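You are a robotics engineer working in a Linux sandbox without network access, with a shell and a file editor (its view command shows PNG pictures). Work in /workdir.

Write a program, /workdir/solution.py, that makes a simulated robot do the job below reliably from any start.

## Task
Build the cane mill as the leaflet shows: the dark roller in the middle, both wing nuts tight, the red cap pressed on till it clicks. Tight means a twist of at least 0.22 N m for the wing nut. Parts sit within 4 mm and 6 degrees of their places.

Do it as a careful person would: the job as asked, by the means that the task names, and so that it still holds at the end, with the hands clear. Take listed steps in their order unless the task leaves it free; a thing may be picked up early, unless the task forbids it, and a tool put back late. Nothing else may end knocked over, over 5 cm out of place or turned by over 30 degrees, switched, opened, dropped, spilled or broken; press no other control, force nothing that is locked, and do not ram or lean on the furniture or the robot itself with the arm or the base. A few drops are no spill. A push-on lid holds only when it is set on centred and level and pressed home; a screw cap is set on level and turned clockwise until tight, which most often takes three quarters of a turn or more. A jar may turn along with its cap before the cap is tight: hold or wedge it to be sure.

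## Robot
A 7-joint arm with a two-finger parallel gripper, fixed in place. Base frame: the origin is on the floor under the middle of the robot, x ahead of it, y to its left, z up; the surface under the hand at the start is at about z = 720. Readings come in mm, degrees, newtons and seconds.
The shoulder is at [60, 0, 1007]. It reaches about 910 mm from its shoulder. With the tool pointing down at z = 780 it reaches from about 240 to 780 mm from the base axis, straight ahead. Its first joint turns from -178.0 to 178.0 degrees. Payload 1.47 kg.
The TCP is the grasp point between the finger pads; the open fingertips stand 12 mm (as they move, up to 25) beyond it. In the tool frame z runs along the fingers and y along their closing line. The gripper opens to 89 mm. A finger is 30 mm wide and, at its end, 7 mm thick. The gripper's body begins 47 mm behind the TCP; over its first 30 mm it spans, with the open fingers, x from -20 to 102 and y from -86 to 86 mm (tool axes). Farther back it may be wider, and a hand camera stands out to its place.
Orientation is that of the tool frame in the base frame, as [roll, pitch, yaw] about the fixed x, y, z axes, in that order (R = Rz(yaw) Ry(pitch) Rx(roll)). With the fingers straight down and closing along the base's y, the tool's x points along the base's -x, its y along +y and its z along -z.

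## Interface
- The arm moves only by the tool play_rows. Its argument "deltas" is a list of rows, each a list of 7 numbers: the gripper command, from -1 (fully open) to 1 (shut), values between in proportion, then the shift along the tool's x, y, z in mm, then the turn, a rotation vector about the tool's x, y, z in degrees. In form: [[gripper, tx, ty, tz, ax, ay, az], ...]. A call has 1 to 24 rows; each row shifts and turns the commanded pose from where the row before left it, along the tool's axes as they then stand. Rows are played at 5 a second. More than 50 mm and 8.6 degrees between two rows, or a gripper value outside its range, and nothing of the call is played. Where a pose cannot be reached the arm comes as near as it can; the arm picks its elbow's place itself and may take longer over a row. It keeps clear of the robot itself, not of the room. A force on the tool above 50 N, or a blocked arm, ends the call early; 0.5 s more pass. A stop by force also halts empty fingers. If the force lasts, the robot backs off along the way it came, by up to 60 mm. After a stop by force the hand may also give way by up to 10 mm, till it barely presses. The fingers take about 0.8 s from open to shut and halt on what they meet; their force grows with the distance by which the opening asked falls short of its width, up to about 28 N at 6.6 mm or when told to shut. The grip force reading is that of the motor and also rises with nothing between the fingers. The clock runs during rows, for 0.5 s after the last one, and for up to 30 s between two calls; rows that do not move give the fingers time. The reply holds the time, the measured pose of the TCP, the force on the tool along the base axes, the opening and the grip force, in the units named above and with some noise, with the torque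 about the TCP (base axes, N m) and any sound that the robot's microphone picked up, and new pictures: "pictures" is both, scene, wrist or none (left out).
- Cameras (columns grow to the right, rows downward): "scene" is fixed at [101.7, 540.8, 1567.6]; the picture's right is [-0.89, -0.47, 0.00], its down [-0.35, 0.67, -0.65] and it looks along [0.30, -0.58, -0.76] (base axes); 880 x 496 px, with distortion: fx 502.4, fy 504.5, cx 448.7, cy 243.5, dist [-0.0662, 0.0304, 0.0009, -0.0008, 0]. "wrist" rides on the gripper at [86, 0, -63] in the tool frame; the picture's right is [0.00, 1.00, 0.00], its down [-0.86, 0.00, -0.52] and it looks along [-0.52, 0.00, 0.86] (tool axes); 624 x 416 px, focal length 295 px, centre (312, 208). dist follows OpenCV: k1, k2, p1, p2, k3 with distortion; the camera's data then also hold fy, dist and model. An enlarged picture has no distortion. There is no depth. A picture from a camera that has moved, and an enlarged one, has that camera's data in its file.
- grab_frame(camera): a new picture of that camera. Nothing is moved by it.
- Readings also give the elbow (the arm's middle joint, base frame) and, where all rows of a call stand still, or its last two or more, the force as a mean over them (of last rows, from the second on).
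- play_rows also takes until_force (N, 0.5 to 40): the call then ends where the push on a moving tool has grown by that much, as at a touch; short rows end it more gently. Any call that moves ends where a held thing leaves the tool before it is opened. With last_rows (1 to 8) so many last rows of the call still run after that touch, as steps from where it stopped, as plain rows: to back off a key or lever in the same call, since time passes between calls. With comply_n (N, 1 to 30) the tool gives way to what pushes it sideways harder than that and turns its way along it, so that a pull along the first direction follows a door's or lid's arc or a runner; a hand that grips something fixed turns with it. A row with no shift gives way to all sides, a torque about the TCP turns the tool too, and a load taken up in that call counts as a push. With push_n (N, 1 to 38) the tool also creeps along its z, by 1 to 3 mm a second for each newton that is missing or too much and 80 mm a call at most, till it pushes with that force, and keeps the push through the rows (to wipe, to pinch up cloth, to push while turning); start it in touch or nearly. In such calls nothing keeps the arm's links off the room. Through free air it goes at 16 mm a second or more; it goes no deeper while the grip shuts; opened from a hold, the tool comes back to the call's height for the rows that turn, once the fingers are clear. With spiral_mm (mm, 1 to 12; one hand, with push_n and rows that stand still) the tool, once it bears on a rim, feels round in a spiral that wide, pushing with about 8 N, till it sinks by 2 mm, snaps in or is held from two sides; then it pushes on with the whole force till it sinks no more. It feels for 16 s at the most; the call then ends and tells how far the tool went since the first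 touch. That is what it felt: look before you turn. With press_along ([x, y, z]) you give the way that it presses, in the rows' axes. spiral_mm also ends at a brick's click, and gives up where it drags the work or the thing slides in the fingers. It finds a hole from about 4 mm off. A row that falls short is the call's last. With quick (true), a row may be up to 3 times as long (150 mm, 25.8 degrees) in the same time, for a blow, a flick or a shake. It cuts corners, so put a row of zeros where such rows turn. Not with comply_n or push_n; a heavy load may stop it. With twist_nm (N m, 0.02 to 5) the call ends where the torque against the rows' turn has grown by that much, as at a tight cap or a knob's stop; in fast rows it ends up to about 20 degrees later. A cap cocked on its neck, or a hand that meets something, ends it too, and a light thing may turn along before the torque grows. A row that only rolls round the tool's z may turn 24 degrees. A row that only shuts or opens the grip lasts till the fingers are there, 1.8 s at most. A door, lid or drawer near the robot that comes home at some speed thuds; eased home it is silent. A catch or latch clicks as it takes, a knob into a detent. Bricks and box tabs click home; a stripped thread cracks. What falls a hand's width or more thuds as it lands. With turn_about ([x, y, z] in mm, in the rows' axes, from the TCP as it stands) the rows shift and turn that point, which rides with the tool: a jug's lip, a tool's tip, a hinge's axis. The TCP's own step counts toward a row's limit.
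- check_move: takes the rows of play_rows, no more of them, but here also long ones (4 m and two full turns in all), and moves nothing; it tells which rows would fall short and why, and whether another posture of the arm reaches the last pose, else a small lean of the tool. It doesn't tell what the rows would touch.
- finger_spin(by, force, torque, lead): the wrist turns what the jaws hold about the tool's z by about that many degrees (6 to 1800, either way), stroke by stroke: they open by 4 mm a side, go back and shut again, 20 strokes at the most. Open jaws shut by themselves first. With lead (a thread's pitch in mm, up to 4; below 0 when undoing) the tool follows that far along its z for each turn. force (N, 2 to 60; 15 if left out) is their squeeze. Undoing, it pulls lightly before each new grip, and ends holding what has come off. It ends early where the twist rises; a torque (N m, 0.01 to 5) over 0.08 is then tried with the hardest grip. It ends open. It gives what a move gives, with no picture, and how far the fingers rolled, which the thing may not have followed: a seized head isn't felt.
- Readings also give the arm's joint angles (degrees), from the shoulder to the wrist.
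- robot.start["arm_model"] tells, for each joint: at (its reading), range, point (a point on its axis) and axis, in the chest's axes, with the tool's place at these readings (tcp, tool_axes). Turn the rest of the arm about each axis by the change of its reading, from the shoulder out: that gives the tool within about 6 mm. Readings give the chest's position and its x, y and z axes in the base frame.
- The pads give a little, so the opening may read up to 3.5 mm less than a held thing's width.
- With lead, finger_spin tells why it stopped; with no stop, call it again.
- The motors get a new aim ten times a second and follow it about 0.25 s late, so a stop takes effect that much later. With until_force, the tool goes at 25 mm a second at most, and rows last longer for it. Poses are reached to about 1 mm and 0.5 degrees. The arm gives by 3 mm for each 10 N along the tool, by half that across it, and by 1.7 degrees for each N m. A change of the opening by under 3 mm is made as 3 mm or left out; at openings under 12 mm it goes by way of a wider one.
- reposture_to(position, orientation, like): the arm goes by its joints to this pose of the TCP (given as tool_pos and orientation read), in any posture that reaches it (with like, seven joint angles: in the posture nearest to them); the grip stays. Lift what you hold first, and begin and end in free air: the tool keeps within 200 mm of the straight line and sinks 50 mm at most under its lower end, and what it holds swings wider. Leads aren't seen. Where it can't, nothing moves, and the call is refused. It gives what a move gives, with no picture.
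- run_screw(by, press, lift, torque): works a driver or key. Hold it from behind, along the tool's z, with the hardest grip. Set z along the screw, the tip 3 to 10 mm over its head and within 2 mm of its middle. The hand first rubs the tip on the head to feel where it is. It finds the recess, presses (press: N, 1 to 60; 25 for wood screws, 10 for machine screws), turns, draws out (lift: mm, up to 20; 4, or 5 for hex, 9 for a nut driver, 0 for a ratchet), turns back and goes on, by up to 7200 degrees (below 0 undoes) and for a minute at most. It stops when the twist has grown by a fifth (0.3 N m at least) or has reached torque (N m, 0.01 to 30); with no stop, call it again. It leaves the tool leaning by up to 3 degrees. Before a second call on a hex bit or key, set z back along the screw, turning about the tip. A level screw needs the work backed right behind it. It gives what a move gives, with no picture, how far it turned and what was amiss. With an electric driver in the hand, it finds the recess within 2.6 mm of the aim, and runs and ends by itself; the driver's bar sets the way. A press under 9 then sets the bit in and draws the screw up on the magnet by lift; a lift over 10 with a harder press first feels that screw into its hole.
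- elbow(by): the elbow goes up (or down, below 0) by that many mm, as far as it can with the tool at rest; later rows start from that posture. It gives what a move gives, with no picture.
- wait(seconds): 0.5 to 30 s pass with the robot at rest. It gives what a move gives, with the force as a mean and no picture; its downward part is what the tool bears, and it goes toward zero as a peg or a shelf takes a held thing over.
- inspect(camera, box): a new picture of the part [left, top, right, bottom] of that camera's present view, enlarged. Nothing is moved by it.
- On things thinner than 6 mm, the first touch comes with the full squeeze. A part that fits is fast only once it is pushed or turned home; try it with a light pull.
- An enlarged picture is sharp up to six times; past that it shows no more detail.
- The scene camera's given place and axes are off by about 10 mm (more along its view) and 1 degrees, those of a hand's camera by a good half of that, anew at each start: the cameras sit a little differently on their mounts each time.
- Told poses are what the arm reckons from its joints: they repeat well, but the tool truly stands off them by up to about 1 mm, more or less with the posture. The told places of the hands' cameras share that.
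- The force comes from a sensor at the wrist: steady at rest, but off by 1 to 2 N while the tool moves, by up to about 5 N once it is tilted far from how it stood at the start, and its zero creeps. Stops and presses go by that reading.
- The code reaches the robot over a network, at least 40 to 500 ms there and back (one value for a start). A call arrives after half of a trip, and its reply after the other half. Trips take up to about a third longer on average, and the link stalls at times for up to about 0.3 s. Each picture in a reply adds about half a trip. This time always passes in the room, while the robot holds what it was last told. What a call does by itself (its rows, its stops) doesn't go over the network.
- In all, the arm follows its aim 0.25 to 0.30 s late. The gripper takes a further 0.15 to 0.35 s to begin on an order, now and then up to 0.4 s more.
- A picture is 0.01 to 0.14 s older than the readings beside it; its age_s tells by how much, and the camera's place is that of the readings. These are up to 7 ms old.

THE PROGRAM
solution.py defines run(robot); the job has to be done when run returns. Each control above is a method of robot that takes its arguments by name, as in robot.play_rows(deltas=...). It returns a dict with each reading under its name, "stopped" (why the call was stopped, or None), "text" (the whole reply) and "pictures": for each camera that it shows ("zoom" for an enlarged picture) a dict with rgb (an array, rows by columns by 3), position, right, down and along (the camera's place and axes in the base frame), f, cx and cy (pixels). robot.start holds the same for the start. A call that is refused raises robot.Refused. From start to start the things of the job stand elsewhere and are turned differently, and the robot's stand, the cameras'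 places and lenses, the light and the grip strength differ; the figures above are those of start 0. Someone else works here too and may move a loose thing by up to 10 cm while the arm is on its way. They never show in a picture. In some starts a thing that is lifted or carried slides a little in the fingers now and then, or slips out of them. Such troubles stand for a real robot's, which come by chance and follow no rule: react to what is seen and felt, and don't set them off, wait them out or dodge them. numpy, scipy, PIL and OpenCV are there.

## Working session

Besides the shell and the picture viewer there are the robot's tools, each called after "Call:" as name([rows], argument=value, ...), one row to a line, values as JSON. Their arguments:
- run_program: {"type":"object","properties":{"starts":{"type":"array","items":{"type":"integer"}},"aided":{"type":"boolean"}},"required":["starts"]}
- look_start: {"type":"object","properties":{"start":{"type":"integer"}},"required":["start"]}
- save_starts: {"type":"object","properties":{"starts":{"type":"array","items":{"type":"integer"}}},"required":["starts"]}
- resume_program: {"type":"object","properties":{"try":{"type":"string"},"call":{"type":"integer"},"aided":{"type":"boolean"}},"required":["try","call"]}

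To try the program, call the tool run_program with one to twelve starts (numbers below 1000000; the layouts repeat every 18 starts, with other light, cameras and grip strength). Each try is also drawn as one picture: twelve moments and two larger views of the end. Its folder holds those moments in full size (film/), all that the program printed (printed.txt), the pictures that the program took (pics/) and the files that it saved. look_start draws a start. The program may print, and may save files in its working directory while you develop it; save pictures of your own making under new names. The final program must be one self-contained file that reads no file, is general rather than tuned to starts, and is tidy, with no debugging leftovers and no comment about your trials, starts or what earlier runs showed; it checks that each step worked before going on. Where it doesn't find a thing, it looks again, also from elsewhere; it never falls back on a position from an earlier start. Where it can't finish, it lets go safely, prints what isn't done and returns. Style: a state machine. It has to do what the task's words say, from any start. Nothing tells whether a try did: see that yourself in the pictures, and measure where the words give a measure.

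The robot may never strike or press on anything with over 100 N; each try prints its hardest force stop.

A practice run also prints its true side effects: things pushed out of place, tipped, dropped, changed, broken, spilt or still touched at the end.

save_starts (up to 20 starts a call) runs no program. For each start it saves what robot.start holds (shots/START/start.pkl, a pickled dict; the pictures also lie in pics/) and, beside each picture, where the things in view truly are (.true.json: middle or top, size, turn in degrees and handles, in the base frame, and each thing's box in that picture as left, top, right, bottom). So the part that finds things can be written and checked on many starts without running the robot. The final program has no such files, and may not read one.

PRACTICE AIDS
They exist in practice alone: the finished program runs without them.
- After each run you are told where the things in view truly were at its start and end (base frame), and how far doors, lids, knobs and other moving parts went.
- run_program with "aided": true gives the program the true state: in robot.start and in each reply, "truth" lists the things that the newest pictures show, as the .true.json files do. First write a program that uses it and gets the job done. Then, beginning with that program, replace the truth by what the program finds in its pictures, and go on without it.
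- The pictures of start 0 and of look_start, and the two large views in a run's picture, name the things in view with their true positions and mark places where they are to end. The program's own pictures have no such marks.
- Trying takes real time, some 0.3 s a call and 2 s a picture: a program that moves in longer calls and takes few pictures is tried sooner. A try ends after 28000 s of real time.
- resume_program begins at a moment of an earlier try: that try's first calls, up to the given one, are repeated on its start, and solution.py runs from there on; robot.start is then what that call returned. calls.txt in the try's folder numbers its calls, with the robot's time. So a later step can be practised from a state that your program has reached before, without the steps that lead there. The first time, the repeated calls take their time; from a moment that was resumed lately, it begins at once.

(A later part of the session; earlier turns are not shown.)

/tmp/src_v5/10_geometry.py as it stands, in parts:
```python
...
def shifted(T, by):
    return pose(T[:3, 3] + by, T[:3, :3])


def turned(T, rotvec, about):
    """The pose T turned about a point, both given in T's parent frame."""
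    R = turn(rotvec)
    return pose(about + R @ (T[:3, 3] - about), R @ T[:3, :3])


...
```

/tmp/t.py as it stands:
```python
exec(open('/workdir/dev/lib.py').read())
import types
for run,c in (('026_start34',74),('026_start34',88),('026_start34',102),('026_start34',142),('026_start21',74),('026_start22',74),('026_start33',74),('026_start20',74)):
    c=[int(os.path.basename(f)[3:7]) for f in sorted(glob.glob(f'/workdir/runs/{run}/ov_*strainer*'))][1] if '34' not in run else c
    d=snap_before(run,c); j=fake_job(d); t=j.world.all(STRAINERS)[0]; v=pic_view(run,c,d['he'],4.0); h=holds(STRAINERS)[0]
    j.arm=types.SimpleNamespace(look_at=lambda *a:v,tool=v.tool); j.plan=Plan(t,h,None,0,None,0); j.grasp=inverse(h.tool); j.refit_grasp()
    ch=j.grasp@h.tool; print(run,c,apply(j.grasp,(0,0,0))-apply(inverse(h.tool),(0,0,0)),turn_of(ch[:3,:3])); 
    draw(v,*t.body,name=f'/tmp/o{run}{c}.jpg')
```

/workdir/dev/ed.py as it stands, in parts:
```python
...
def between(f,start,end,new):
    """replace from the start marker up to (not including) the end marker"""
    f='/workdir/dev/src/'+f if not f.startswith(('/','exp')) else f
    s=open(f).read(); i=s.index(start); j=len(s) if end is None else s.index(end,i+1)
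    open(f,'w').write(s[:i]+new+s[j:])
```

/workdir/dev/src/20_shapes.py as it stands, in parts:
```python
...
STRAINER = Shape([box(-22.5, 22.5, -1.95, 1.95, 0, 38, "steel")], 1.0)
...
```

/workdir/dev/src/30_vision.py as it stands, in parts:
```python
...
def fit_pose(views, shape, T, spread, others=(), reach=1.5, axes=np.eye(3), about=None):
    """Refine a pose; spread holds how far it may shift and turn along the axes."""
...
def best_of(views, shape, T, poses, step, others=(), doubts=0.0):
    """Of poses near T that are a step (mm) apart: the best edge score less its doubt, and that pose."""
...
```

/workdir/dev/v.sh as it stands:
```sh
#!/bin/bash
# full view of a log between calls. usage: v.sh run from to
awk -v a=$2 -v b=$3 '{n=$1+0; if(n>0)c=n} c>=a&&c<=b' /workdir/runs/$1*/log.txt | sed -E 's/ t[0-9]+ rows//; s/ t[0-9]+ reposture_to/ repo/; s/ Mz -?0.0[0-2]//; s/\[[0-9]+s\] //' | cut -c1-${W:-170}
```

```bash
cd /workdir/dev; sed -n 281,560p src/50_job*; cat lib.py ed.py exp/harness.py dbuild.py f.sh
```

```text
            down = (arm.aim[:3, :3].T @ -UP).tolist()
            if self.height() > stuck - 2.5 and self.part.kind in (GEARS, CRANKS) and attempt:
                arm.follow([turned(arm.aim, UP * a, place[:3, 3]) for a in (2, 4, 6, 4, 2, 0, -2, -4, -6, -4, -2, 0)],
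                           push_n=6, press_along=down)
            if self.height() > stuck - 2.5:
                arm.follow([], rest=5, push_n=9, spiral_mm=2.5, press_along=down)
                aside = (self.held[:3, 3] - place[:3, 3]) * (1, 1, 0)
                if np.linalg.norm(aside) > 5:
                    break
                if self.height() < stuck - 2:
                    place = shifted(place, aside)
        if self.height() > enough:
            raise Trouble(f"the {self.part.kind.name} did not go in")

    def let_go(self):
        self.part.pose, self.grasp = self.held, None
        self.arm.set_jaws(max(self.plan.hold.grip.width, self.arm.opening) + 7)

    def screw(self, degrees, lead=THREAD_PITCH, pace=12.0, **options):
        """Turn the tool clockwise about the stud, sinking by lead for each full turn."""
        angles = np.linspace(0, degrees, int(np.ceil(abs(degrees) / pace)) + 1)[1:]
        return self.arm.follow([shifted(turned(self.arm.aim, -UP * a, self.goal[:3, 3]), -UP * lead * a / 360)
                                for a in angles], **options)

    # ---- states

    def survey(self):
        views = self.sweep()
        if self.mill is None:
            self.find_mill(views)
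        self.leads, self.surveyed = [], True
        return self.take_stock(views)

    def search(self):
        point = np.r_[self.leads.pop(0)[:2], TABLE + 20]
        self.searched.append(point)
        ring, views = point + np.c_[circle(SEARCH_RADIUS, sides=8), np.zeros(8)], []
        self.arm.set_jaws(FULL_OPENING)
        for out, left in ((10, -26), (-22, 0), (10, 26)):
            self.go_high(self.world.vantage(point, out + 8 * (len(self.troubles) % 3 - 1), left))
            views += [self.arm.look(), self.arm.look_at(ring, 0)]
        return self.take_stock(views, point)

    def choose(self):
        if len(self.built) == len(self.steps) or self.attempts > PATIENCE:
            return State.DONE
        self.plan, self.attempts = None, self.attempts + 1
        if not self.world.loose(self.step.kind):
            raise Trouble(f"no {self.step.kind.name} was found")
        self.plan, self.building = self.world.plan_for(self.step, self.mill.pose @ self.step.place)
        self.goal = shifted(self.plan.drop @ inverse(self.plan.hold.tool), -UP * self.step.release * self.building)
        return State.LOCATE

    def locate(self):
        arm, world, plan, part = self.arm, self.world, self.plan, self.part
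        corners, middle = apply(part.pose, part.kind.shape.corners), part.middle
        if arm.jaws < FULL_OPENING:
            arm.set_jaws(FULL_OPENING)
        self.go_high(world.vantage(middle, -12, 14 * (-1) ** self.attempts))
        views = [arm.look(), arm.look_at(corners, 20)]
        self.forget(*self.moved(views, middle))
        if self.leads:
            return State.SEARCH
        self.come_over(plan.pick, HOVER, HOVER)
        change = self.refit(part, [views[1], arm.look_at(corners)])
        plan.pick = change @ plan.pick
        if np.linalg.norm(part.middle - middle) + np.linalg.norm(turn_of(change[:3, :3])) / 2 > 3:
            source = plan.pick @ inverse(plan.hold.tool)
            pick = world.best_pose(part.kind, plan.hold, source[None], world.without(part), (8, 4), HOVER)
            if not pick or not plan.hold.grip.lifts:
                self.rise(0)
                return State.CHOOSE
            plan.opening = pick[2]
        return State.PICK

    def pick(self):
        arm, plan, grip = self.arm, self.plan, self.plan.hold.grip
        self.world.failed_holds.append(plan.hold)
        arm.set_jaws(plan.opening)
        self.go(shifted(plan.pick, UP * HOVER))
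        if arm.move(plan.pick, step=8, rest=1, until_force=8) and arm.miss(plan.pick)[0] > 2.5:
            raise Trouble(f"the fingers met something on their way to the {self.part.kind.name}")
        at = apply(inverse(arm.tool) @ plan.pick @ inverse(plan.hold.tool), grip.at) * (1, 0, 1)
        arm.set_jaws(0)
        if not -min(5, grip.width / 2) < arm.opening - grip.width < 2:
            arm.set_jaws(plan.opening)
            raise Trouble(f"the {self.part.kind.name} is not between the fingers")
        R = plan.hold.tool[:3, :3].T
        self.grasp, self.grip_opening = pose(at - R @ grip.at, R), arm.opening
        self.world.failed_holds.pop()
        if self.building and self.part.kind is NUTS and np.linalg.norm((self.held - self.goal)[:2, 3]) < 4:
            return State.TIGHTEN        # it is on its stud already
        if not grip.lifts:
            return State.SLIDE
        self.rise(HOVER)
        return State.SEAT if self.building else State.SET_DOWN

    def slide(self):
        self.go(shifted(self.arm.aim, (self.plan.drop - self.arm.aim)[:3, 3] * (1, 1, 0)), step=5, until_force=10)
        self.let_go()
        self.rise(HOVER)
        return State.CHOOSE

    def set_down(self):
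        self.come_over(self.plan.drop, 20, HOVER)
        self.refit_grasp()
        self.carry_to(self.goal, 8)
        self.lower(self.goal, (), 3)
        self.let_go()
        self.rise(HOVER)
        if self.part.tilt < 5:
            self.part.pose = resting(self.part.kind.shape, self.goal[:3, :3], *self.part.middle[:2])
            return State.CHOOSE
        self.forget(self.part)          # it may have rolled or tipped
        return State.SEARCH

    def seat(self):
        step = self.step
        hover = step.entries[0] - step.release + 20
        self.come_over(self.plan.drop, hover, hover)
        self.refit_grasp()
        if step.kind is NUTS:
            return State.THREAD
        first = self.on_shaft() if step.caught else self.goal
        self.carry_to(first, step.entries[0] + 7)
        if step.caught:
            self.insert(first, step.entries, step.caught, step.caught + 3)
            self.carry_to(self.goal, step.caught, step=1, rest=1)
        self.arm.clicked = False
        self.insert(self.goal, step.entries, step.release, step.pressed or 3)
        self.let_go()
        return State.PRESS if step.pressed else State.CHECK

    def thread(self):
        arm, entry = self.arm, self.step.entries[0]
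        self.screw(-155 - arm.joints[6], lead=0)
        self.goal = pose(self.goal[:3, 3], yaw=heading(self.held[:3, 0]))
        self.carry_to(self.goal, entry + 7)
        self.lower(self.goal, (entry - 2,), 4)
        if not entry - 6 < self.height() < entry + 1:
            raise Trouble("the wing nut did not meet its stud")
        arm.move(shifted(arm.aim, -UP * 2), rest=2)
        if self.screw(270, pace=8, twist_nm=0.12, rest=2):
            self.screw(-155 - arm.joints[6])
            raise Trouble("the wing nut jammed on its stud")
        level = arm.tool[2, 3]
        easy = shifted(arm.aim, UP * (level - arm.aim[2, 3]))
        arm.move(shifted(easy, UP * 3.5), step=1.5, rest=3)
        if arm.tool[2, 3] > level + 1.8:
            raise Trouble("the wing nut did not take the thread")
        arm.move(easy, step=1.5)
        return State.TIGHTEN

    def tighten(self):
        """Half turns of the wrist till the nut bears, then small ones till it is tight."""
        arm, idle = self.arm, 0.0
        for _ in range(24):
            if arm.joints[6] > 25:
                arm.set_jaws(54)
                self.screw(-180, lead=0, pace=20, rest=2)
                idle = arm.twist
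                arm.set_jaws(0)
            if not self.holding:
                raise Trouble("the wings are not between the fingers")
            bears = self.screw(115 - arm.joints[6], twist_nm=0.1, rest=2)
            for _ in range(14 if bears else 0):
                self.screw(1.5, rest=3)
                if arm.twist - idle > NUT_TORQUE:
                    if self.height() > 3.5:
                        raise Trouble("the wing nut jammed on its stud")
                    self.goal = pose(self.goal[:3, 3], yaw=heading(self.held[:3, 0]))
                    self.let_go()
                    return State.CHECK
        raise Trouble("the wing nut does not get tight")

    def press(self):
        """Press the part home with the fingertips, which also tells how deep it sits."""
        arm, kind = self.arm, self.part.kind
        opening = 0.0 if kind in (STRAINERS, KINGS, PALES, CAPS) else 18.0      # astride a shaft or a stud
        top = kind.shape.corners[np.hypot(*kind.shape.corners[:, :2].T) < 25, 2].max()
        home = pose(self.goal[:3, 3] + UP * (top + fingertip(opening)), arm.aim[:3, :3])
        self.go(shifted(home, UP * (max(self.part.pose[2, 3] - self.goal[2, 3], 0) + 6)), step=15)
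        arm.set_jaws(opening)
        arm.move(shifted(home, -UP * 3), step=2, rest=2, until_force=3)

        def is_home():
            return arm.clicked if kind is CAPS else arm.tool[2, 3] - home[2, 3] < 1.2

        for force in (15, 26, 38, 38) if self.step.pressed else (15,):
            if not is_home():
                arm.follow([], rest=12, push_n=force, comply_n=2)
        for _ in range(5 if self.step.pressed else 0):      # on up to the arm's own limit
            if is_home() or arm.move(shifted(arm.aim, -UP * 2), step=1, rest=5):
                break
        pressed = arm.clicked if kind is CAPS else arm.tool[2, 3] - home[2, 3] < 2.8
        arm.move(shifted(arm.aim, UP * (25 + GIVE * abs(arm.force[2]))), step=5, rest=2)
        if not pressed:
            raise Trouble(f"the {kind.name} could not be pressed home")
        return State.CHECK

    def check(self):
        """See that the part has stayed in its place."""
        part, place = self.part, self.goal
        shape, others, part.pose = part.kind.shape, self.bodies(part), place
        self.rise(self.step.entries[0] + 15)
        self.go(self.arm.aim @ pose(Y * 60 * (part.kind is STRAINERS)), rest=1)
        views, levels = [self.arm.look_at(apply(place, shape.corners), 20)], np.arange(-12, 25)
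        T = best_of(views, shape, place, [shifted(place, UP * z) for z in levels], 1.0, others,
                    0.02 * np.sqrt(np.abs(levels)))[1]
        T, support = fit_pose(views, shape, T, (0.5, 0.5, 0.5, 0.5, 0.5, 3), others, about=T[:3, 3])
        off = T[:3, 3] - place[:3, 3]
        if support < 0.45 or np.hypot(*off[:2]) > 3 or not -7 < off[2] < 4:
            raise Trouble(f"the {part.kind.name} is not in its place")
        part.built_in = True
        self.built.append(part)
        self.plan, self.building, self.troubles, self.attempts = None, False, [], 0
        self.world.failed_holds = []
        return State.CHOOSE

    def recover(self):
        """Go on with a part that is still well held, or else free the hand and look for the part."""
        arm, failed, patient = self.arm, self.troubles[-1], len(self.troubles) < PATIENCE
        if self.grasp is not None:
            if self.holding and failed in (State.SEAT, State.THREAD) and self.troubles.count(failed) % 3 and patient:
                self.rise(self.step.entries[0] + 20)
                return State.SEAT
            guided = (self.building and np.linalg.norm((self.held - self.goal)[:2, 3]) < 4
                      and self.height() < self.step.entries[0] - 1)
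            borne = failed is State.TIGHTEN or not self.holding and (
                guided or heights((self.part.kind.shape, self.held))[0] < TABLE + 12)
            if arm.opening > 2 and not borne and failed is not State.LAY_DOWN:
                return State.LAY_DOWN
            self.let_go()
            if guided and failed is State.SEAT and patient:
                return State.PRESS
        if failed is State.CHOOSE:
            self.forget(*self.world.loose(self.step.kind))
        elif self.plan and self.part in self.world.things:
            self.forget(self.part)
        self.plan = None
        self.get_clear()
        if not patient or self.troubles.count(State.CHOOSE) > 3:
            return State.DONE
        return State.SEARCH if self.leads else State.SURVEY

    def lay_down(self):
        arm, spots = self.arm, self.world.free_spots(self.part)
        if spots and self.get_clear():
            arm.reposture(polar_pose(*polar_of(pose(spots[0]))[:2], *polar_of(arm.aim)[2:]))
        arm.move(shifted(arm.aim, UP * (TABLE - arm.aim[2, 3])), step=5, until_force=4)
        self.let_go()
        self.forget(self.part)
        self.plan = None
        self.get_clear()
        return State.SEARCH if len(self.troubles) < PATIENCE else State.DONE


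def run(robot):
    Job(robot).run()
import sys; sys.path.insert(0,'/workdir/dev')
import tk,pickle,json,time,glob,os; G=tk.load(50); globals().update(G)
np.set_printoptions(precision=1,suppress=True,linewidth=170)
KINDS={k.name:k for k in (MILL,STAND,SHEET,BLOCK,*PARTS)}
def unpack(L,he):
    out=[]
    for d in L:
        C=d['tool']@NOMINAL_HAND_EYE
        out.append(View(dict(rgb=cv2.imdecode(d['rgb'],1),f=d['f'],cx=d['centre'][0]+.5,cy=d['centre'][1]+.5,position=C[:3,3],right=C[:3,0],down=C[:3,1],along=C[:3,2]),he,d['opening']))
    return out
def world_of(d):
    w=World(Kinematics(d['start'])); w.things=[Thing(KINDS[n],T,b) for n,T,b in d['things']]; w.table=d['table']; return w
def load(f): return pickle.load(open(glob.glob('/workdir/runs/'+f)[0],'rb'))
def pic_view(run,call,he,opening):
    d=glob.glob(f'/workdir/runs/{run}*')[0]
    call-=sum(1 for l in open(d+'/log.txt') if 'REFUSED' in l and int(l.split()[0])<call)
    calls=[int(l.split()[0]) for l in open(d+'/calls.txt') if l.split() and l.split()[0].isdigit() and l.split()[3] in('inspect','grab_frame')]
    files=sorted((f for f in glob.glob(d+'/pics/*.png') if int(os.path.basename(f).split('_')[0])>0),key=lambda f:int(os.path.basename(f).split('_')[0]))
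    assert len(calls)==len(files),(len(calls),len(files))
    f=files[calls.index(call)]; j=json.load(open(f[:-3]+'json')); j['rgb']=cv2.imread(f)[...,::-1].copy()
    return View(j,he,opening)
def snap_before(run,call):
    d=glob.glob(f'/workdir/runs/{run}*')[0]
    n=max(n for n in (int(os.path.basename(f)[5:-4]) for f in glob.glob(d+'/snap_*.pkl')) if n<=call)
    return pickle.load(open(f'{d}/snap_{n}.pkl','rb'))
def fake_job(d):
    j=Job.__new__(Job); j.world=world_of(d); j.mill=j.world.all(MILL)[0]; j.hue=d['hue']; j.steps=leaflet_steps(); j.built=[j.world.things[i] for i in d['built']]; return j
def draw(view,shape,T,others=(),name='/tmp/o.jpg'):
    im=view.rgb.copy(); p,_=view.outline(shape,T,others,most=3000)
    for u in view.project(apply(T,p)): cv2.circle(im,(int(u[0]*16),int(u[1]*16)),9,(0,255,0),-1,cv2.LINE_AA,4)
    cv2.imwrite(name,im[...,::-1])
def sub(f,a,b,n=1):
    f='/workdir/dev/src/'+f if not f.startswith(('/','exp')) else f
    s=open(f).read(); assert a in s,(f,a); open(f,'w').write(s.replace(a,b) if n==0 else s.replace(a,b,n))
def between(f,start,end,new):
    """replace from the start marker up to (not including) the end marker"""
    f='/workdir/dev/src/'+f if not f.startswith(('/','exp')) else f
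    s=open(f).read(); i=s.index(start); j=len(s) if end is None else s.index(end,i+1)
    open(f,'w').write(s[:i]+new+s[j:])
# ---- dev harness
MAX_TROUBLE=4
import re,pickle,time,base64,traceback
np.set_printoptions(precision=1,suppress=True,linewidth=200)
KINDS={k.name:k for k in (MILL,STAND,SHEET,BLOCK,*PARTS)}
class H: n=0; job=None; f=None; t0=0; quiet=0; before=None; sups=None
def log(*a):
    H.f.write(re.sub(r'(?<=[^ ]) +',' ',' '.join(f'{x:.2f}' if isinstance(x,float) else str(x) for x in a)).replace('[ ','[').replace(' ]',']').replace("'",'').replace('until_force','uf')+'\n'); H.f.flush()
class Spy:
    def __init__(s,r): s._r=r; s.start=r.start; s.Refused=r.Refused
    def __getattr__(s,name):
        f=getattr(s._r,name)
        def g(**k):
            H.n+=1
            try: r=f(**k)
            except s.Refused as e: log(H.n,name,'REFUSED',e); raise
            if name in('inspect','grab_frame'): return r
            if name=='check_move': return r
            if r['stopped']: H.stops.write(f'{H.n} {r["stopped"]}\n'); H.stops.flush()
            o={a:b for a,b in k.items() if a not in('deltas','position','orientation','like')}
            extra=''
            if 'deltas' in k:
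                d=np.array(k['deltas']); extra=f'{len(d)}r z{d[:,3].sum():.0f}'
            j=H.job; rel=''
            if j is not None and j.mill is not None and j.grasp is not None:
                R=Rotation.from_euler("xyz", r["orientation"], degrees=True).as_matrix()
                P=inverse(j.mill.pose)@pose(r['tool_pos'],R)@j.grasp; rel=f'part {P[:3,3]} yaw {heading(P[:3,0]):.1f} tilt {angle_between(P[:3,2],UP):.1f}'
            else: rel=f"at {np.array(r['tool_pos'])}"
            if j is not None and 'deltas' in k and not r['stopped'] and 'push_n' not in k:
                A=j.arm.aim
                for x in k['deltas']: A=A@pose(x[1:4],turn(x[4:]))
                rel+=f" e{np.array(r['tool_pos'])-A[:3,3]}"
            T=[l for l in r['text'].split('\n') if l and not any(l.startswith(x) for x in('clock','tool_pos','orientation','contact_force','wrist_torque','width','grip_force','joint angles','elbow','chest','truth','joints allow','mean force'))]
            T=[re.sub(r'; the commanded pose.*','',l).replace('the force on the tool changed by as much as was asked','touch').replace('stopped in row ','@').replace('the tool went since the first touch','went') for l in T]
            log(f'  {H.n} t{r["clock"]:.0f}',name.replace('play_rows','rows'),extra,o or '','->',rel,'F',np.array(r.get('mean force',r['contact_force'])),'Mz %.2f'%r['wrist_torque'][2],'w',r['width'],' | '.join(T)[:330])
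            return r
        return g
def overlay(view,items,name):
    im=view.rgb.copy()
    for sh,T,col,others in items:
        p,d=view.outline(sh,T,others,most=3000)
        for u in view.project(apply(T,p)): cv2.circle(im,(int(round(u[0]*16)),int(round(u[1]*16))),9,col,-1,cv2.LINE_AA,4)
    cv2.imwrite(f'ov_{H.n:04d}_{name}.jpg',im[...,::-1],[cv2.IMWRITE_JPEG_QUALITY,92])
_fit=fit_pose
def fit_pose(views,shape,T,spread,others=(),*a,**k):
    P,s=_fit(views,shape,T,spread,others,*a,**k)
    name=next((k.name for k in KINDS.values() if k.shape is shape),'x').replace(' ','_')
    if H.sups is not None: H.sups.append((name,s))
    if not H.quiet:
        R=views[0].tool[:3,:3]; T=H.before if H.before is not None else T; H.before=None
        log(f'  {H.n} fit {name} s {s:.2f} d(tool) {R.T@(apply(P,shape.middle)-apply(T,shape.middle))} rot {R.T@turn_of(P[:3,:3]@T[:3,:3].T)}')
        overlay(views[-1],[(shape,P,(0,255,0),others)],name)
    return P,s
def hinted(name,f):
    m=getattr(Job,name)
    def g(s,*a,**k):
        H.before=f(s,*a)
        return m(s,*a,**k)
    setattr(Job,name,g)
hinted('refit',lambda s,t,*a:t.pose); hinted('check',lambda s:s.goal); hinted('refit_grasp',lambda s:s.held); hinted('on_shaft',lambda s:pose((*s.goal[:2,3],TABLE+32.3),s.goal[:3,:3]))
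_fm=Job.moved
def moved(s,views,near=None):
    H.quiet+=1; H.sups=[]
    r=_fm(s,views,near); H.quiet-=1
    if H.sups: log(f'  {H.n} review',' '.join(f'{n[:4]}{v:.2f}' for n,v in sorted(H.sups,key=lambda x:x[1])[:3]),'moved',[(t.kind.name,t.middle) for t in r])
    H.sups=None
    return r
Job.moved=moved
_rate=Finder.rate
def rate(s,*a,**k):
    r=_rate(s,*a,**k); H.rated+=r; return r
Finder.rate=rate; H.rated=[]
_fmi=Job.take_stock
def take_stock(s,views,near=None):
    old=list(s.world.things); H.rated=[]; r=_fmi(s,views,near); new=[t for t in s.world.things if t not in old]; sc={id(t):x for x,t in H.rated}
    log('  found',[f'{t.kind.name} {t.middle}@{t.tilt:.0f} s{sc[id(t)]:.2f}' for t in new] if len(new)<6 else f'{len(new)} min {min(sc[id(t)] for t in new):.2f}','missing',[k.name for k in s.world.missing()],'leads',[p.round() for p in s.leads])
    if len(views)<10: pickle.dump(dict(snap=snapshot(s),near=near,new=[s.world.things.index(t) for t in new],views=pack(views)),open(f'search{H.n}.pkl','wb'))
    return r
Job.take_stock=take_stock
def lean(T): return angle_between(T[:3,2],-UP)
def pack(v): return [dict(rgb=cv2.imencode('.png',x.rgb)[1],f=x.f,centre=x.centre,tool=x.tool,opening=x.opening) for x in v]
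def quiet(f):
    def g(*a,**k):
        H.quiet+=1
        try: return f(*a,**k)
        finally: H.quiet-=1
    return g
Finder.find=quiet(Finder.find); calibrate=quiet(calibrate); find_leaflet=quiet(find_leaflet)
_sweep=Job.sweep
def sweep(s):
    v=_sweep(s)
    pickle.dump(pack(v),open(f'sweep{s.sweeps}.pkl','wb'))
    return v
Job.sweep=sweep
def snapshot(j):
    w=j.world
    return dict(things=[(t.kind.name,t.pose,t.built_in) for t in w.things],built=[w.things.index(t) for t in j.built],table=w.table,hue=j.hue,he=j.arm.hand_eye,n=H.n,sweeps=j.sweeps,jaws=j.arm.jaws,
                start={k:(v if k!='pictures' else {'wrist':{**v['wrist'],'rgb':np.zeros((416,624,0),np.uint8)}}) for k,v in j.arm.robot.start.items() if k in('arm_model','chest position','pictures')})
def restore(j,d):
    w=j.world; w.things=[Thing(KINDS[n],T,b) for n,T,b in d['things']]; j.built=[w.things[i] for i in d['built']]
    w.table=d['table']; j.hue=d['hue']; j.arm.hand_eye=d['he']; H.n=d['n']; j.sweeps=d['sweeps']; j.mill=w.all(MILL)[0]; j.arm.jaws=d['jaws']
def traced(name):
    f=getattr(Job,name)
    def g(s):
        if name=='choose':
            pickle.dump(snapshot(s),open(f'snap_{H.n}.pkl','wb'))
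            if len(s.built)>=STOP_AT: return State.DONE
        log(f'{H.n} [{time.time()-H.t0:.0f}s] {name.upper()}',s.steps[min(len(s.built),len(s.steps)-1)].name)
        try: r=f(s)
        except Trouble as e:
            log(f'{H.n} TROUBLE in {name}:',e)
            if len(s.troubles)>=MAX_TROUBLE: raise SystemError(str(e))
            raise
        if name=='survey':
            log('  he',s.arm.hand_eye[:3,3]-NOMINAL_HAND_EYE[:3,3],'mill',s.mill.pose[:3,3],heading(s.mill.pose[:3,0]))
        if name=='choose' and r is State.LOCATE:
            p=s.plan; h=p.hold
            log(f'  plan {p.thing.kind.name} {p.thing.middle}@{p.thing.tilt:.0f} build={s.building} g{p.thing.kind.grips.index(h.grip)} hc{h.cost:.1f} c{p.cost:.1f} lean {lean(p.pick):.0f}/{lean(p.drop):.0f} spin {polar_of(p.pick)[5]:.0f}/{polar_of(p.drop)[5]:.0f} to {p.drop[:3,3]}')
        return r
    setattr(Job,name,g)
for st in State:
    if hasattr(Job,st.name.lower()): traced(st.name.lower())
_print=print
def print(*a): pass
def run(robot):
    H.f=open('log.txt','w'); H.stops=open('stops.txt','w'); H.t0=time.time(); cv2.setNumThreads(1)
    spy=Spy(robot); d=pickle.loads(base64.b64decode(RESUME)) if RESUME else None
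    if d: spy.start={**robot.start,**d['start']}
    j=H.job=Job(spy)
    if d: restore(j,d)
    try:
        if 'EXPERIMENT' in globals(): EXPERIMENT(j)
        else: j.run(State.CHOOSE if d else State.SURVEY)
    except Exception as e:
        log(traceback.format_exc() if not isinstance(e,Trouble) else ''); _print('ENDED',repr(e))
    _print(f'built {len(j.built)} calls {H.n} real {time.time()-H.t0:.0f}s cpu {time.process_time():.0f}s')
# usage: dbuild.py stop_at [snapshot|-] [extra files]
import sys,subprocess,base64,os
os.chdir('/workdir/dev')
snap=sys.argv[2] if len(sys.argv)>2 and sys.argv[2]!='-' else None
open('/tmp/cfg.py','w').write(f"STOP_AT={sys.argv[1]}\nRESUME={base64.b64encode(open(snap,'rb').read()) if snap else None!r}\n")
subprocess.run(['python','build.py','99','/tmp/cfg.py','exp/harness.py',*sys.argv[3:]])
#!/bin/bash
# compact view of a log: states, fits, stops and guarded moves.  usage: f.sh run [from_call] [to_call]
awk -v a=${2:-0} -v b=${3:-99999} '{n=$1+0; if(n>0)c=n} c>=a&&c<=b' /workdir/runs/$1*/log.txt | grep -E "s\] |TROUBLE|fit |plan |@[0-9]|\{|found|moved \[\(|Error|^X|sound|click|thud" | grep -vE "\] (CHOOSE|LOCATE|PICK|CHECK)|uf: 8\} -> at [^@]*$" | sed -E 's/ t[0-9]+ rows//; s/ rot \[[^]]*\]//' | cut -c1-${W:-190}
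```

```bash
cd /workdir/dev; ./f.sh 026_start34 70 160 | head -70; python /tmp/t.py
```

```text
71 [416s] SEAT strainer
  74 fit strainer s 0.93 d(tool) [-0.9 0.2 -0.3]
  76 13r z32 {uf: 6} -> part [-48.6 -0.6 42.6] yaw -90.1 tilt 0.2 F [-0.3 -0.3 0.9] Mz 0.00 w 4.00 @6: touch
  77 10r z23 {uf: 9} -> part [-48.8 -0.8 42.5] yaw -90.1 tilt 0.2 F [-0.5 -0.4 0.6] Mz 0.01 w 4.00 @3: touch
  78 5r z0 {push_n: 9, spiral_mm: 2.5} -> part [-49.1 -3.1 34.5] yaw -90.0 tilt 1.0 F [-3.2 -0.9 6.9] Mz 0.03 w 4.00 went: [0.3, -1.7, -7.9] | @5: it sank and bears again, or is held from tw
  79 8r z13 {uf: 6} -> part [-49. -2.9 34.3] yaw -89.9 tilt 0.3 F [-0.5 0.7 0.7] Mz -0.01 w 4.00 @2: touch
  80 9r z15 {uf: 9} -> part [-49. -2.7 34.2] yaw -89.9 tilt 0.7 F [-1.1 0.2 0.9] Mz -0.01 w 4.00 @2: touch
  81 5r z0 {push_n: 9, spiral_mm: 2.5} -> part [-48.7 -2.3 32.5] yaw -89.2 tilt 1.4 F [-3.1 0.9 7.7] Mz -0.36 w 4.40 went: [-0.2, 0.2, -1.7]
  82 7r z11 {uf: 6} -> part [-49.2 -2.5 31.4] yaw -88.9 tilt 0.8 F [3. -0.3 -4.1] Mz -0.10 w 4.00 @2: touch
  83 9r z12 {uf: 9} -> part [-49.9 -2.4 30.6] yaw -88.8 tilt 0.5 F [2.7 -0.6 -0.8] Mz -0.06 w 4.00 @5: touch
  84 5r z0 {push_n: 9, spiral_mm: 2.5} -> part [-49.4 -2.4 25.9] yaw -90.1 tilt 3.2 F [1. 0.6 7.5] Mz 0.00 w 4.00 went: [1.2, 1.7, -4.6] | @5: it sank and bears again, or is held from two si
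84 TROUBLE in seat: the strainer did not go in
84 [511s] RECOVER strainer
85 [515s] SEAT strainer
  88 fit strainer s 0.93 d(tool) [0.7 0.3 -0.2]
  90 13r z32 {uf: 6} -> part [-48.5 -0.1 43.] yaw -90.0 tilt 0.1 F [0. -0.1 0.5] Mz 0.01 w 4.00 @6: touch
  91 10r z23 {uf: 9} -> part [-48.5 -0.1 42.9] yaw -89.9 tilt 0.4 F [0.1 -0.3 -0.1] Mz 0.01 w 4.00 @3: touch
  92 5r z0 {push_n: 9, spiral_mm: 2.5} -> part [-47.8 7.6 43.6] yaw -89.7 tilt 0.4 F [-1. -0.1 7.5] Mz 0.04 w 4.00 went: [0.9, 7.8, 0.8]
  93 9r z21 {uf: 6} -> part [-47.9 7.3 43.1] yaw -89.3 tilt 0.6 F [0.1 -0.1 -0.7] Mz 0.00 w 4.00 @2: touch
  94 10r z23 {uf: 9} -> part [-48.8 1. 41.5] yaw -89.5 tilt 0.5 F [0.2 -0.1 -0.3] Mz 0.00 w 4.00 @3: touch
  95 5r z0 {push_n: 9, spiral_mm: 2.5} -> part [-47.4 0.3 40.9] yaw -87.1 tilt 0.9 F [-1.9 0.1 7.4] Mz 0.00 w 4.00 went: [0.3, -0.3, -0.5]
  96 9r z20 {uf: 6} -> part [-47.7 0.3 40.8] yaw -87.9 tilt 0.6 F [0.1 0.2 -0.3] Mz 0.01 w 4.00 @2: touch
  97 10r z21 {uf: 9} -> part [-48.3 0.4 40.9] yaw -89.9 tilt 0.1 F [-0.9 -0.7 1.] Mz 0.02 w 4.00 @2: touch
  98 5r z0 {push_n: 9, spiral_mm: 2.5} -> part [-48.2 2.5 40.9] yaw -86.9 tilt 0.6 F [-0.1 -0.8 7.3] Mz 0.03 w 4.00 went: [-0.3, 1.7, -0.1]
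98 TROUBLE in seat: the strainer did not go in
98 [605s] RECOVER strainer
99 [608s] SEAT strainer
  102 fit strainer s 0.93 d(tool) [0.7 -0.1 0.]
  104 13r z32 {uf: 6} -> part [-48.8 -0.2 40.7] yaw -90.0 tilt 0.2 F [0.4 0. 0.] Mz 0.00 w 4.00 @7: touch
  105 10r z21 {uf: 9} -> part [-48.8 -0.2 40.7] yaw -90.0 tilt 0.2 F [0.7 -0.3 0.2] Mz 0.00 w 4.00 @2: touch
  106 5r z0 {push_n: 9, spiral_mm: 2.5} -> part [-49.7 4.2 41.] yaw -90.5 tilt 2.0 F [-0.6 -1.1 7.] Mz 0.01 w 4.00 went: [0.8, 3.5, 0.3]
  107 9r z19 {uf: 6} -> part [-49.6 4.4 41.] yaw -89.8 tilt 1.9 F [-0.1 -0.2 0.3] Mz 0.01 w 4.00 @2: touch
  108 10r z20 {uf: 9} -> part [-48.9 0.9 40.4] yaw -89.9 tilt 0.2 F [0.1 0. -0.4] Mz 0.00 w 4.00 @3: touch
  109 5r z0 {push_n: 9, spiral_mm: 2.5} -> part [-50.3 -0.7 40.] yaw -89.3 tilt 1.1 F [-1.1 -1.1 7.1] Mz 0.02 w 4.00 went: [-2.8, -1.5, -0.4]
  110 9r z19 {uf: 6} -> part [-50.2 -0.8 39.8] yaw -89.5 tilt 0.8 F [0.8 -0.1 -0.5] Mz 0.01 w 4.00 @2: touch
  111 10r z20 {uf: 9} -> part [-48.8 -0. 39.9] yaw -89.8 tilt 0.2 F [0.1 -0.5 -0.2] Mz 0.01 w 4.00 @3: touch
  112 5r z0 {push_n: 9, spiral_mm: 2.5} -> part [-50.3 5.7 40.3] yaw -88.4 tilt 1.5 F [-2. -1.4 7.] Mz -0.01 w 4.00 went: [-0.4, 5.5, 0.7]
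112 TROUBLE in seat: the strainer did not go in
112 [718s] RECOVER strainer
112 [718s] LAY_DOWN strainer
  115 24r z117 {uf: 4} -> part [4.8 -401.5 102.] yaw -129.9 tilt 1.7 e[-0.3 0.3 -0.9] F [0. 0. -0.7] Mz 0.00 w 4.00 
  116 24r z116 {uf: 4} -> part [5.4 -401.7 1.5] yaw -130.0 tilt 1.6 F [-0.2 0. 0.3] Mz 0.00 w 4.00 @23: touch
118 [744s] SEARCH strainer
  found [strainer [536.1 -378.5 739.]@0 s0.80] missing [] leads []
  plan strainer [536.1 -378.5 739.]@0 build=True g0 hc0.0 c0.5 lean 0/0 spin -90/-87 to [480.4 20.4 786.3]
  134 fit strainer s 0.76 d(tool) [0.8 -0.2 0.4]
  134 fit strainer s 0.83 d(tool) [0. 0.1 -0.]
139 [788s] SEAT strainer
  142 fit strainer s 0.93 d(tool) [1.3 0.2 -1.]
  144 13r z33 {uf: 6} -> part [-48.8 0.3 27.3] yaw -90.1 tilt 0.2 F [-0.5 -0.1 0.4] Mz 0.01 w 4.00 @10: touch
  148 fit strainer s 0.92 d(tool) [0.2 0.2 0.2]
  plan bush [309.5 146.5 731.5]@0 build=True g0 hc0.0 c0.4 lean 0/0 spin 1/3 to [529.9 20.3 791.3]
  155 fit bush s 0.85 d(tool) [-0.2 0.2 0.]
  155 fit bush s 0.86 d(tool) [-0. 0. 0.]
160 [842s] SEAT middle lower bush
026_start34 74 [-2.2 -0.  -0.3] [ 0.1 -0.2 -0. ]
026_start34 88 [ 0.2  0.  -1. ] [-0.1  0.1 -0. ]
026_start34 102 [-4.3 -0.1 -0.5] [ 0.1 -8.2  0. ]
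026_start34 142 [-1.9 -0.1 -0. ] [ 0.2  0.2 -0. ]
026_start21 74 [-0.1  0.1 -1.1] [-0.1  0.  -0.6]
026_start22 74 [-1.9 -0.1 -0.1] [0.1 0.2 0. ]
026_start33 74 [-2.  -0.  -0.1] [ 0. -0. -0.]
026_start20 74 [ 0.  -0.1 -1.1] [ 0.1  0.3 -0. ]
```

```bash
cd /workdir/dev; W=170 ./v.sh 026_start34 66 77; W=170 ./v.sh 026_start34 134 146; for r in 21 22 33 20; do W=150 ./v.sh 026_start$r 71 78 | grep -E "fit|part"; echo; done
```

```text
  66 fit strainer s 0.85 d(tool) [-0.5 -0.4 -0.5] rot [-0.1 -0.4 1.]
  66 fit strainer s 0.94 d(tool) [0.2 0.2 -0.] rot [-0. -0. -0.4]
66 PICK strainer
  67 3r z0 -> at [334.7 -11.2 855.6] e[-0.2 -0.2 0.3] F [-0.2 -0.1 0.] w 20.00 
  68 2r z45 -> at [334.4 -11.1 810.4] e[-0.2 -0.7 -0.1] F [-0.4 0. -0.1] w 20.00 
  69 7r z45 {uf: 8} -> at [334.8 -10.9 765.4] e[0.2 -0.6 -0.1] F [-0.3 -0.3 -0.1] w 20.00 
  70 3r z0 -> at [334.8 -10.9 765.3] e[0.2 -0.6 -0.2] F [-0.2 -0.2 -0.] w 4.00 
  71 9r z-220 -> part [-170.5 -31.5 225.7] yaw -117.5 tilt 0.1 e[-0.5 -0.1 0.7] F [-0.2 -0.3 -0.4] w 4.00 
71 SEAT strainer
  72 repo -> part [-49. -0. 224.9] yaw -90.1 tilt 0.2 F [-0.2 -0.3 -0.3] w 4.00 
  73 7r z158 -> part [-49.8 0.4 66.4] yaw -90.2 tilt 0.2 e[-0.3 -0.2 -0.4] F [0.3 -0.1 -0.9] w 4.00 
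  74 fit strainer s 0.93 d(tool) [-0.9 0.2 -0.3] rot [0.1 -8.2 0.1]
  75 2r z13 -> part [-49. -0.3 53.9] yaw -90.1 tilt 0.2 e[0.4 -0.3 0.3] F [0. -0.1 -0.4] w 4.00 
  76 13r z32 {uf: 6} -> part [-48.6 -0.6 42.6] yaw -90.1 tilt 0.2 F [-0.3 -0.3 0.9] w 4.00 @6: touch
  77 10r z23 {uf: 9} -> part [-48.8 -0.8 42.5] yaw -90.1 tilt 0.2 F [-0.5 -0.4 0.6] w 4.00 @3: touch
  134 fit strainer s 0.76 d(tool) [0.8 -0.2 0.4] rot [-0.7 0.3 1.2]
  134 fit strainer s 0.83 d(tool) [0. 0.1 -0.] rot [0. -0. -0.]
134 PICK strainer
  135 3r z0 -> at [536.8 -378.5 850.8] e[0.7 -0. 0.1] F [-0. 0.1 -0.3] w 19.60 
  136 2r z45 -> at [537.3 -379.3 806.3] e[0.3 -0.4 0.6] F [-0.2 -0.2 -0.2] w 19.60 
  137 7r z45 {uf: 8} -> at [537.2 -379. 760.2] e[0.2 -0.1 -0.5] F [-0.1 0.1 -0.3] w 19.60 
  138 3r z0 -> at [537.3 -379.1 760.7] e[0.3 -0.2 0.] F [0. 0.1 -0.1] w 4.00 
  139 9r z-224 -> part [0.5 -393.6 225.3] yaw -130.1 tilt 0.1 e[0.4 -0.2 0.2] F [0. 0.1 -0.7] w 4.00 
139 SEAT strainer
  140 repo -> part [-49.3 0.7 225.3] yaw -90.2 tilt 0.1 F [0.2 0. -0.8] w 4.00 
  141 7r z158 -> part [-49.7 -0.1 67.2] yaw -90.2 tilt 0.1 e[-0.3 -0.1 -0.] F [0.5 0. -1.] w 4.00 
  142 fit strainer s 0.93 d(tool) [1.3 0.2 -1.] rot [0.2 0.2 -0.]
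  143 1r z14 -> part [-48.9 0. 54.] yaw -90.1 tilt 0.2 e[0.6 -0.1 0.3] F [-0.1 0. -0.8] w 4.00 
  144 13r z33 {uf: 6} -> part [-48.8 0.3 27.3] yaw -90.1 tilt 0.2 F [-0.5 -0.1 0.4] w 4.00 @10: touch
  145 3r z0 -> at [481.2 20.5 786.5] e[0.8 0.2 0.1] F [-0.1 -0. -0.2] w 10.80 
145 CHECK strainer
  146 8r z-183 -> at [480.8 20.3 969.2] e[0.4 0.1 0.2] F [0.1 0. -0.3] w 10.80 
  71 9r z-221 -> part [-168.7 -15.9 225.] yaw 102.4 tilt 0.3 e[-0.6 -0.1 0.] F [-0.2 0. -0.8] w 4.10 
  72 repo -> part [-49.2 0.3 224.8] yaw 89.8 tilt 0.0 F [0. 0. -0.9] w 4.10 
  73 7r z158 -> part [-49.5 0.3 66.1] yaw 89.8 tilt 0.1 e[-0.1 -0.1 -0.4] F [0.2 -0.1 -1.1] w 4.10 
  74 fit strainer s 0.93 d(tool) [-0.8 0.2 -0.4] rot [-0.2 -0.1 -0.5]
  75 1r z13 -> part [-49.6 0.3 53.9] yaw 90.3 tilt 0.1 e[-0. 0.3 0.2] F [0. 0.2 -0.5] w 4.10 
  76 13r z33 {uf: 6} -> part [-49.7 0. 25.3] yaw 90.3 tilt 0.1 F [-0.3 0.3 0.7] w 4.10 @11: touch

  71 9r z-220 -> part [-119.9 -69.3 224.7] yaw -104.8 tilt 0.3 e[0.2 0.1 -0.3] F [-0.2 0.5 -0.1] w 4.00 
  72 repo -> part [-49.8 -1.8 225.1] yaw -90.1 tilt 0.1 F [0.5 0.2 0.1] w 4.00 
  73 7r z158 -> part [-49. -1. 66.8] yaw -90.0 tilt 0.1 e[0.5 -0.3 0.] F [0.3 0.2 -0.6] w 4.00 
  74 fit strainer s 0.92 d(tool) [0.7 0.9 -1.] rot [0.1 0.1 0.]
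  75 1r z14 -> part [-49.1 0.2 53.7] yaw -90.0 tilt 0.0 e[0.4 0.2 0.] F [0.2 0.1 0.] w 4.00 
  76 13r z33 {uf: 6} -> part [-49.7 0.2 26.5] yaw -90.1 tilt 0.2 F [-0.4 0.3 1.] w 4.00 @11: touch

  71 9r z-220 -> part [-173.6 -40.9 225.1] yaw 77.4 tilt 0.1 e[-0.1 -0.2 0.1] F [0.3 -0.1 -0.1] w 4.00 
  72 repo -> part [-50.5 0.2 224.6] yaw 90.0 tilt 0.1 F [0.8 -0.3 -0.3] w 4.00 
  73 7r z158 -> part [-49.8 0.5 66.9] yaw 90.0 tilt 0.1 e[-0.2 0.3 -0.] F [0.7 -0.2 -0.] w 4.00 
  74 fit strainer s 0.92 d(tool) [1. 0.6 -1.3] rot [-0. 0.4 -0.1]
  75 1r z14 -> part [-49.5 0.4 53.8] yaw 90.0 tilt 0.2 e[-0.1 0.4 0.1] F [0. -0.3 0.2] w 4.00 
  76 13r z33 {uf: 6} -> part [-49.2 0. 26.9] yaw 90.0 tilt 0.1 F [0.3 -0.1 1.4] w 4.00 @11: touch

  71 9r z-220 -> part [-142.4 -150.2 225.3] yaw 110.3 tilt 0.1 e[0.6 -0.3 0.2] F [0.1 0. -0.5] w 3.90 
  72 repo -> part [-49.4 -0.2 225.3] yaw -90.2 tilt 0.1 F [0.2 0.3 -0.3] w 3.90 
  73 7r z158 -> part [-49.7 -0.9 66.6] yaw -89.8 tilt 0.2 e[-0.3 -0.3 -0.1] F [0.3 0. -0.8] w 3.90 
  74 fit strainer s 0.95 d(tool) [-0.5 1.1 0.2] rot [0.2 -0.2 -0.]
  75 1r z13 -> part [-49.2 -0.2 54.] yaw -89.8 tilt 0.1 e[0.2 -0.2 0.3] F [0.1 0. -0.2] w 3.90 
  76 13r z33 {uf: 6} -> part [-50. -0.4 25.8] yaw -89.9 tilt 0.1 F [-0.2 -0.1 0.6] w 3.90 @11: touch
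```

```bash
cd /workdir/dev; python - <<'E'
from ed import *
between('50_job.py','        down, swings = np.cross(aside, across)','        T, support = fit_pose(views, shape, T, (0.3, 1, 0.3','''        down, swings = np.cross(aside, across), np.arange(-4, 5) * min(5, 120 / shape.radius)
        if shape is STRAINER:       # seen edge on, it does not tell a swing
            swings = (0,)
        slips = np.array(list(itertools.product(range(-1, 14), swings)))
        poses = [shifted(turned(T, across * angle, at), down * d) for d, angle in slips]
        T = best_of(views, shape, T, poses, 1.0, others, np.sqrt(np.abs(slips)) @ (0.02, 0.03))[1]
''')
E
python /tmp/t.py; cat /tmp/dbg.py; cat plantest.py; ls ../runs/026_start27 | head -30; cat ../runs/026_start27/log.txt | tail -20 | cut -c1-200
```

```text
026_start34 74 [-0.1  0.  -1.1] [-0.  -0.2 -0. ]
026_start34 88 [ 0.2  0.  -1. ] [-0.1  0.1 -0. ]
026_start34 102 [ 0.1 -0.  10.1] [ 0.  -0.1 -0. ]
026_start34 142 [ 0.1 -0.  -1.1] [ 0.1  0.3 -0.1]
026_start21 74 [-0.1  0.1 -1.1] [-0.1  0.  -0.6]
026_start22 74 [ 0.1 -0.  -1.1] [0.1 0.2 0. ]
026_start33 74 [-0.1 -0.  -1.2] [ 0.1 -0.1 -0. ]
026_start20 74 [ 0.  -0.1 -1.1] [ 0.1  0.3 -0. ]
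import sys; sys.argv=['x']; __name__='x'
exec(open('/workdir/dev/plantest.py').read())
import collections,inspect
def upto(s,n):
    w,mill=layout(s); S=leaflet_steps()
    for st in S[:n]:
        L=sorted(w.loose(st.kind),key=lambda t:np.linalg.norm(t.middle[:2]-(450,0)))
        t=L[0] if L else Thing(st.kind,pose()); t.pose=mill.pose@st.place; t.built_in=True
    return w,mill,S[n]
def why(w,t):
    C=collections.Counter(); oth=w.without(t); src=np.array(copies(t.pose,t.kind.period))
    for h in holds(t.kind):
        L=leans(h,src)
        for P,l in zip(src,L):
            if not np.isfinite(l): continue
            tool=P@h.tool; g=t.kind.grips.index(h.grip)
            if not w.kinematics.solve([tool])[2][0]: C['reach']+=1; continue
            op=(h.grip.width,h.grip.width+8)
            if w.crowding(tool,op,(t.kind.shape,P),oth) is None:
                hit=[o.kind.name for o in oth if w.crowding(tool,op,(t.kind.shape,P),[o]) is None] if w.crowding(tool,op,(t.kind.shape,P),[]) is not None else ['self']
                C[f'crowd g{g} {sorted(set(hit))}']+=1; continue
            if w.posture([tool]) is None: C[f'posture g{g}']+=1; continue
            if not w.way_up(tool,90,oth,(t.kind.shape,inverse(h.tool))): C[f'way g{g} L{l:.0f}']+=1; continue
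            C[f'ok g{g} L{l:.0f}']+=1
    print(t.kind.name,t.middle,dict(C))
if __name__=='x':
  for s,n in ((11,17),(15,19),(16,9),(17,9)):
    w,mill,st=upto(s,n); why(w,w.loose(st.kind)[-1])
exec(open('/workdir/dev/lib.py').read())
np.set_printoptions(precision=0)
def lean(T): return angle_between(T[:3,2],-UP)
def desc(p):
    h=p.hold; return f'g{p.thing.kind.grips.index(h.grip)} hc{h.cost:.1f} c{p.cost:.1f} L{lean(p.pick):.0f}/{lean(p.drop):.0f}'
def layout(s):
    he,L,table=pickle.load(open(f'survey/found{s}.pkl','rb'))
    st=pickle.load(open(f'/workdir/shots/{s}/start.pkl','rb'))
    w=World(Kinematics(st)); w.table=table
    w.things=[Thing(KINDS[n],T) for n,T in L if n!='leaflet']; mill=w.all(MILL)[0]
    if s!=9: w.things.append(Thing(SHEET,mill.pose@pose((165,-30,0))))
    return w,mill
def settle(p):
    T=p.drop@inverse(p.hold.tool); k=p.thing.kind; t=angle_between(T[:3,2],UP); m=apply(T,k.shape.middle)
    if 1<t<k.rights+1:
        R=turn(unit(np.cross(T[:3,2],UP))*t)@T[:3,:3]; return resting(k.shape,R,*m[:2])
    if k is NUTS and abs(t-90)<1: return resting(k.shape,T[:3,:3]@turn(UP*(19 if abs(T[2,0])<.1 else 0)),*m[:2])
    return T
def do_step(w,mill,step):
    goal=mill.pose@step.place; out=''; t1=time.time()
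    for n in range(5):
        try: p,b=w.plan_for(step,goal)
        except Trouble: out+=f' NO PLAN {[(t.middle,round(t.tilt)) for t in w.loose(step.kind)]}'; p=None; break
        if b: out+=f' build {desc(p)}'; break
        T=p.drop@inverse(p.hold.tool); out+=f' {p.thing.middle[:2]}@{p.thing.tilt:.0f}>{angle_between(T[:3,2],UP):.0f} {desc(p)};'; p.thing.pose=settle(p)
    else: out+=' LOOP'
    t=p.thing if p else (w.loose(step.kind)+[Thing(step.kind,goal)])[0]; t.pose=goal if not p or not b else shifted(p.drop@inverse(p.hold.tool),-UP*step.release); t.built_in=True
    return out+f' {time.time()-t1:.0f}s',n,p
def one(s):
    w,mill=layout(s); out=f'== {s}\n'; t0=time.time()
    for step in leaflet_steps():
        o,n,p=do_step(w,mill,step)
        if VERB or not p or p.cost>6 or n>(step.kind is NUTS) or step.kind is NUTS and s<3: out+=f'  {step.name}:{o}\n'
    return out[:-1]+f'  t={time.time()-t0:.0f}\n'
if __name__=='__main__':
    S=[int(a) for a in sys.argv[1:]]; VERB=len(S)<2
    import multiprocessing as mp
    with mp.Pool(2) as p:
        for o in p.imap(one,S): print(o,end='',flush=True)
calls.txt
film
film.png
log.txt
pics
printed.txt
search70.pkl
snap_70.pkl
solution.py
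stops.txt
sweep1.pkl
 else: j.run(State.CHOOSE if d else State.SURVEY)
 ~~~~~^^^^^^^^^^^^^^^^^^^^^^^^^^^^^^^^^^^^^
 File "solution.py", line 1571, in run
 state = getattr(self, state.name.lower())()
 File "solution.py", line 2153, in g
 try: r=f(s)
 ~^^^
 File "solution.py", line 1835, in choose
 self.plan, self.building = self.world.plan_for(self.step, self.mill.pose @ self.step.place)
 ~~~~~~~~~~~~~~~~~~~^^^^^^^^^^^^^^^^^^^^^^^^^^^^^^^^^^^^^^^^^^^^^
 File "solution.py", line 1516, in plan_for
 for stage in itertools.zip_longest(*map(self.stages, group)):
 ~~~~~~~~~~~~~~~~~~~~~^^^^^^^^^^^^^^^^^^^^^^^^^^
 File "solution.py", line 1491, in stages
 yield [resting(shape, holder.pose[:3, :3] @ turn(UP * 90 * s) @ turn(X * 90),
 ~~~~~~~~~~~~~~~~~~~~~~~~~~~~~~~~~~~~~~~~~~~~~~~~~~~~~~~~~~~~~~~~~~~~~~~
 *holder.middle[:2], top) for s in SIDES] * (thing.middle[2] < top - 3)
 ~~~~~~~~~~~~~~~~~~~~~~~~~~~~~~~~~~~~~~~~~^~~~~~~~~~~~~~~~~~~~~~~~~~~~~
TypeError: cant multiply sequence by non-int of type numpy.bool
```

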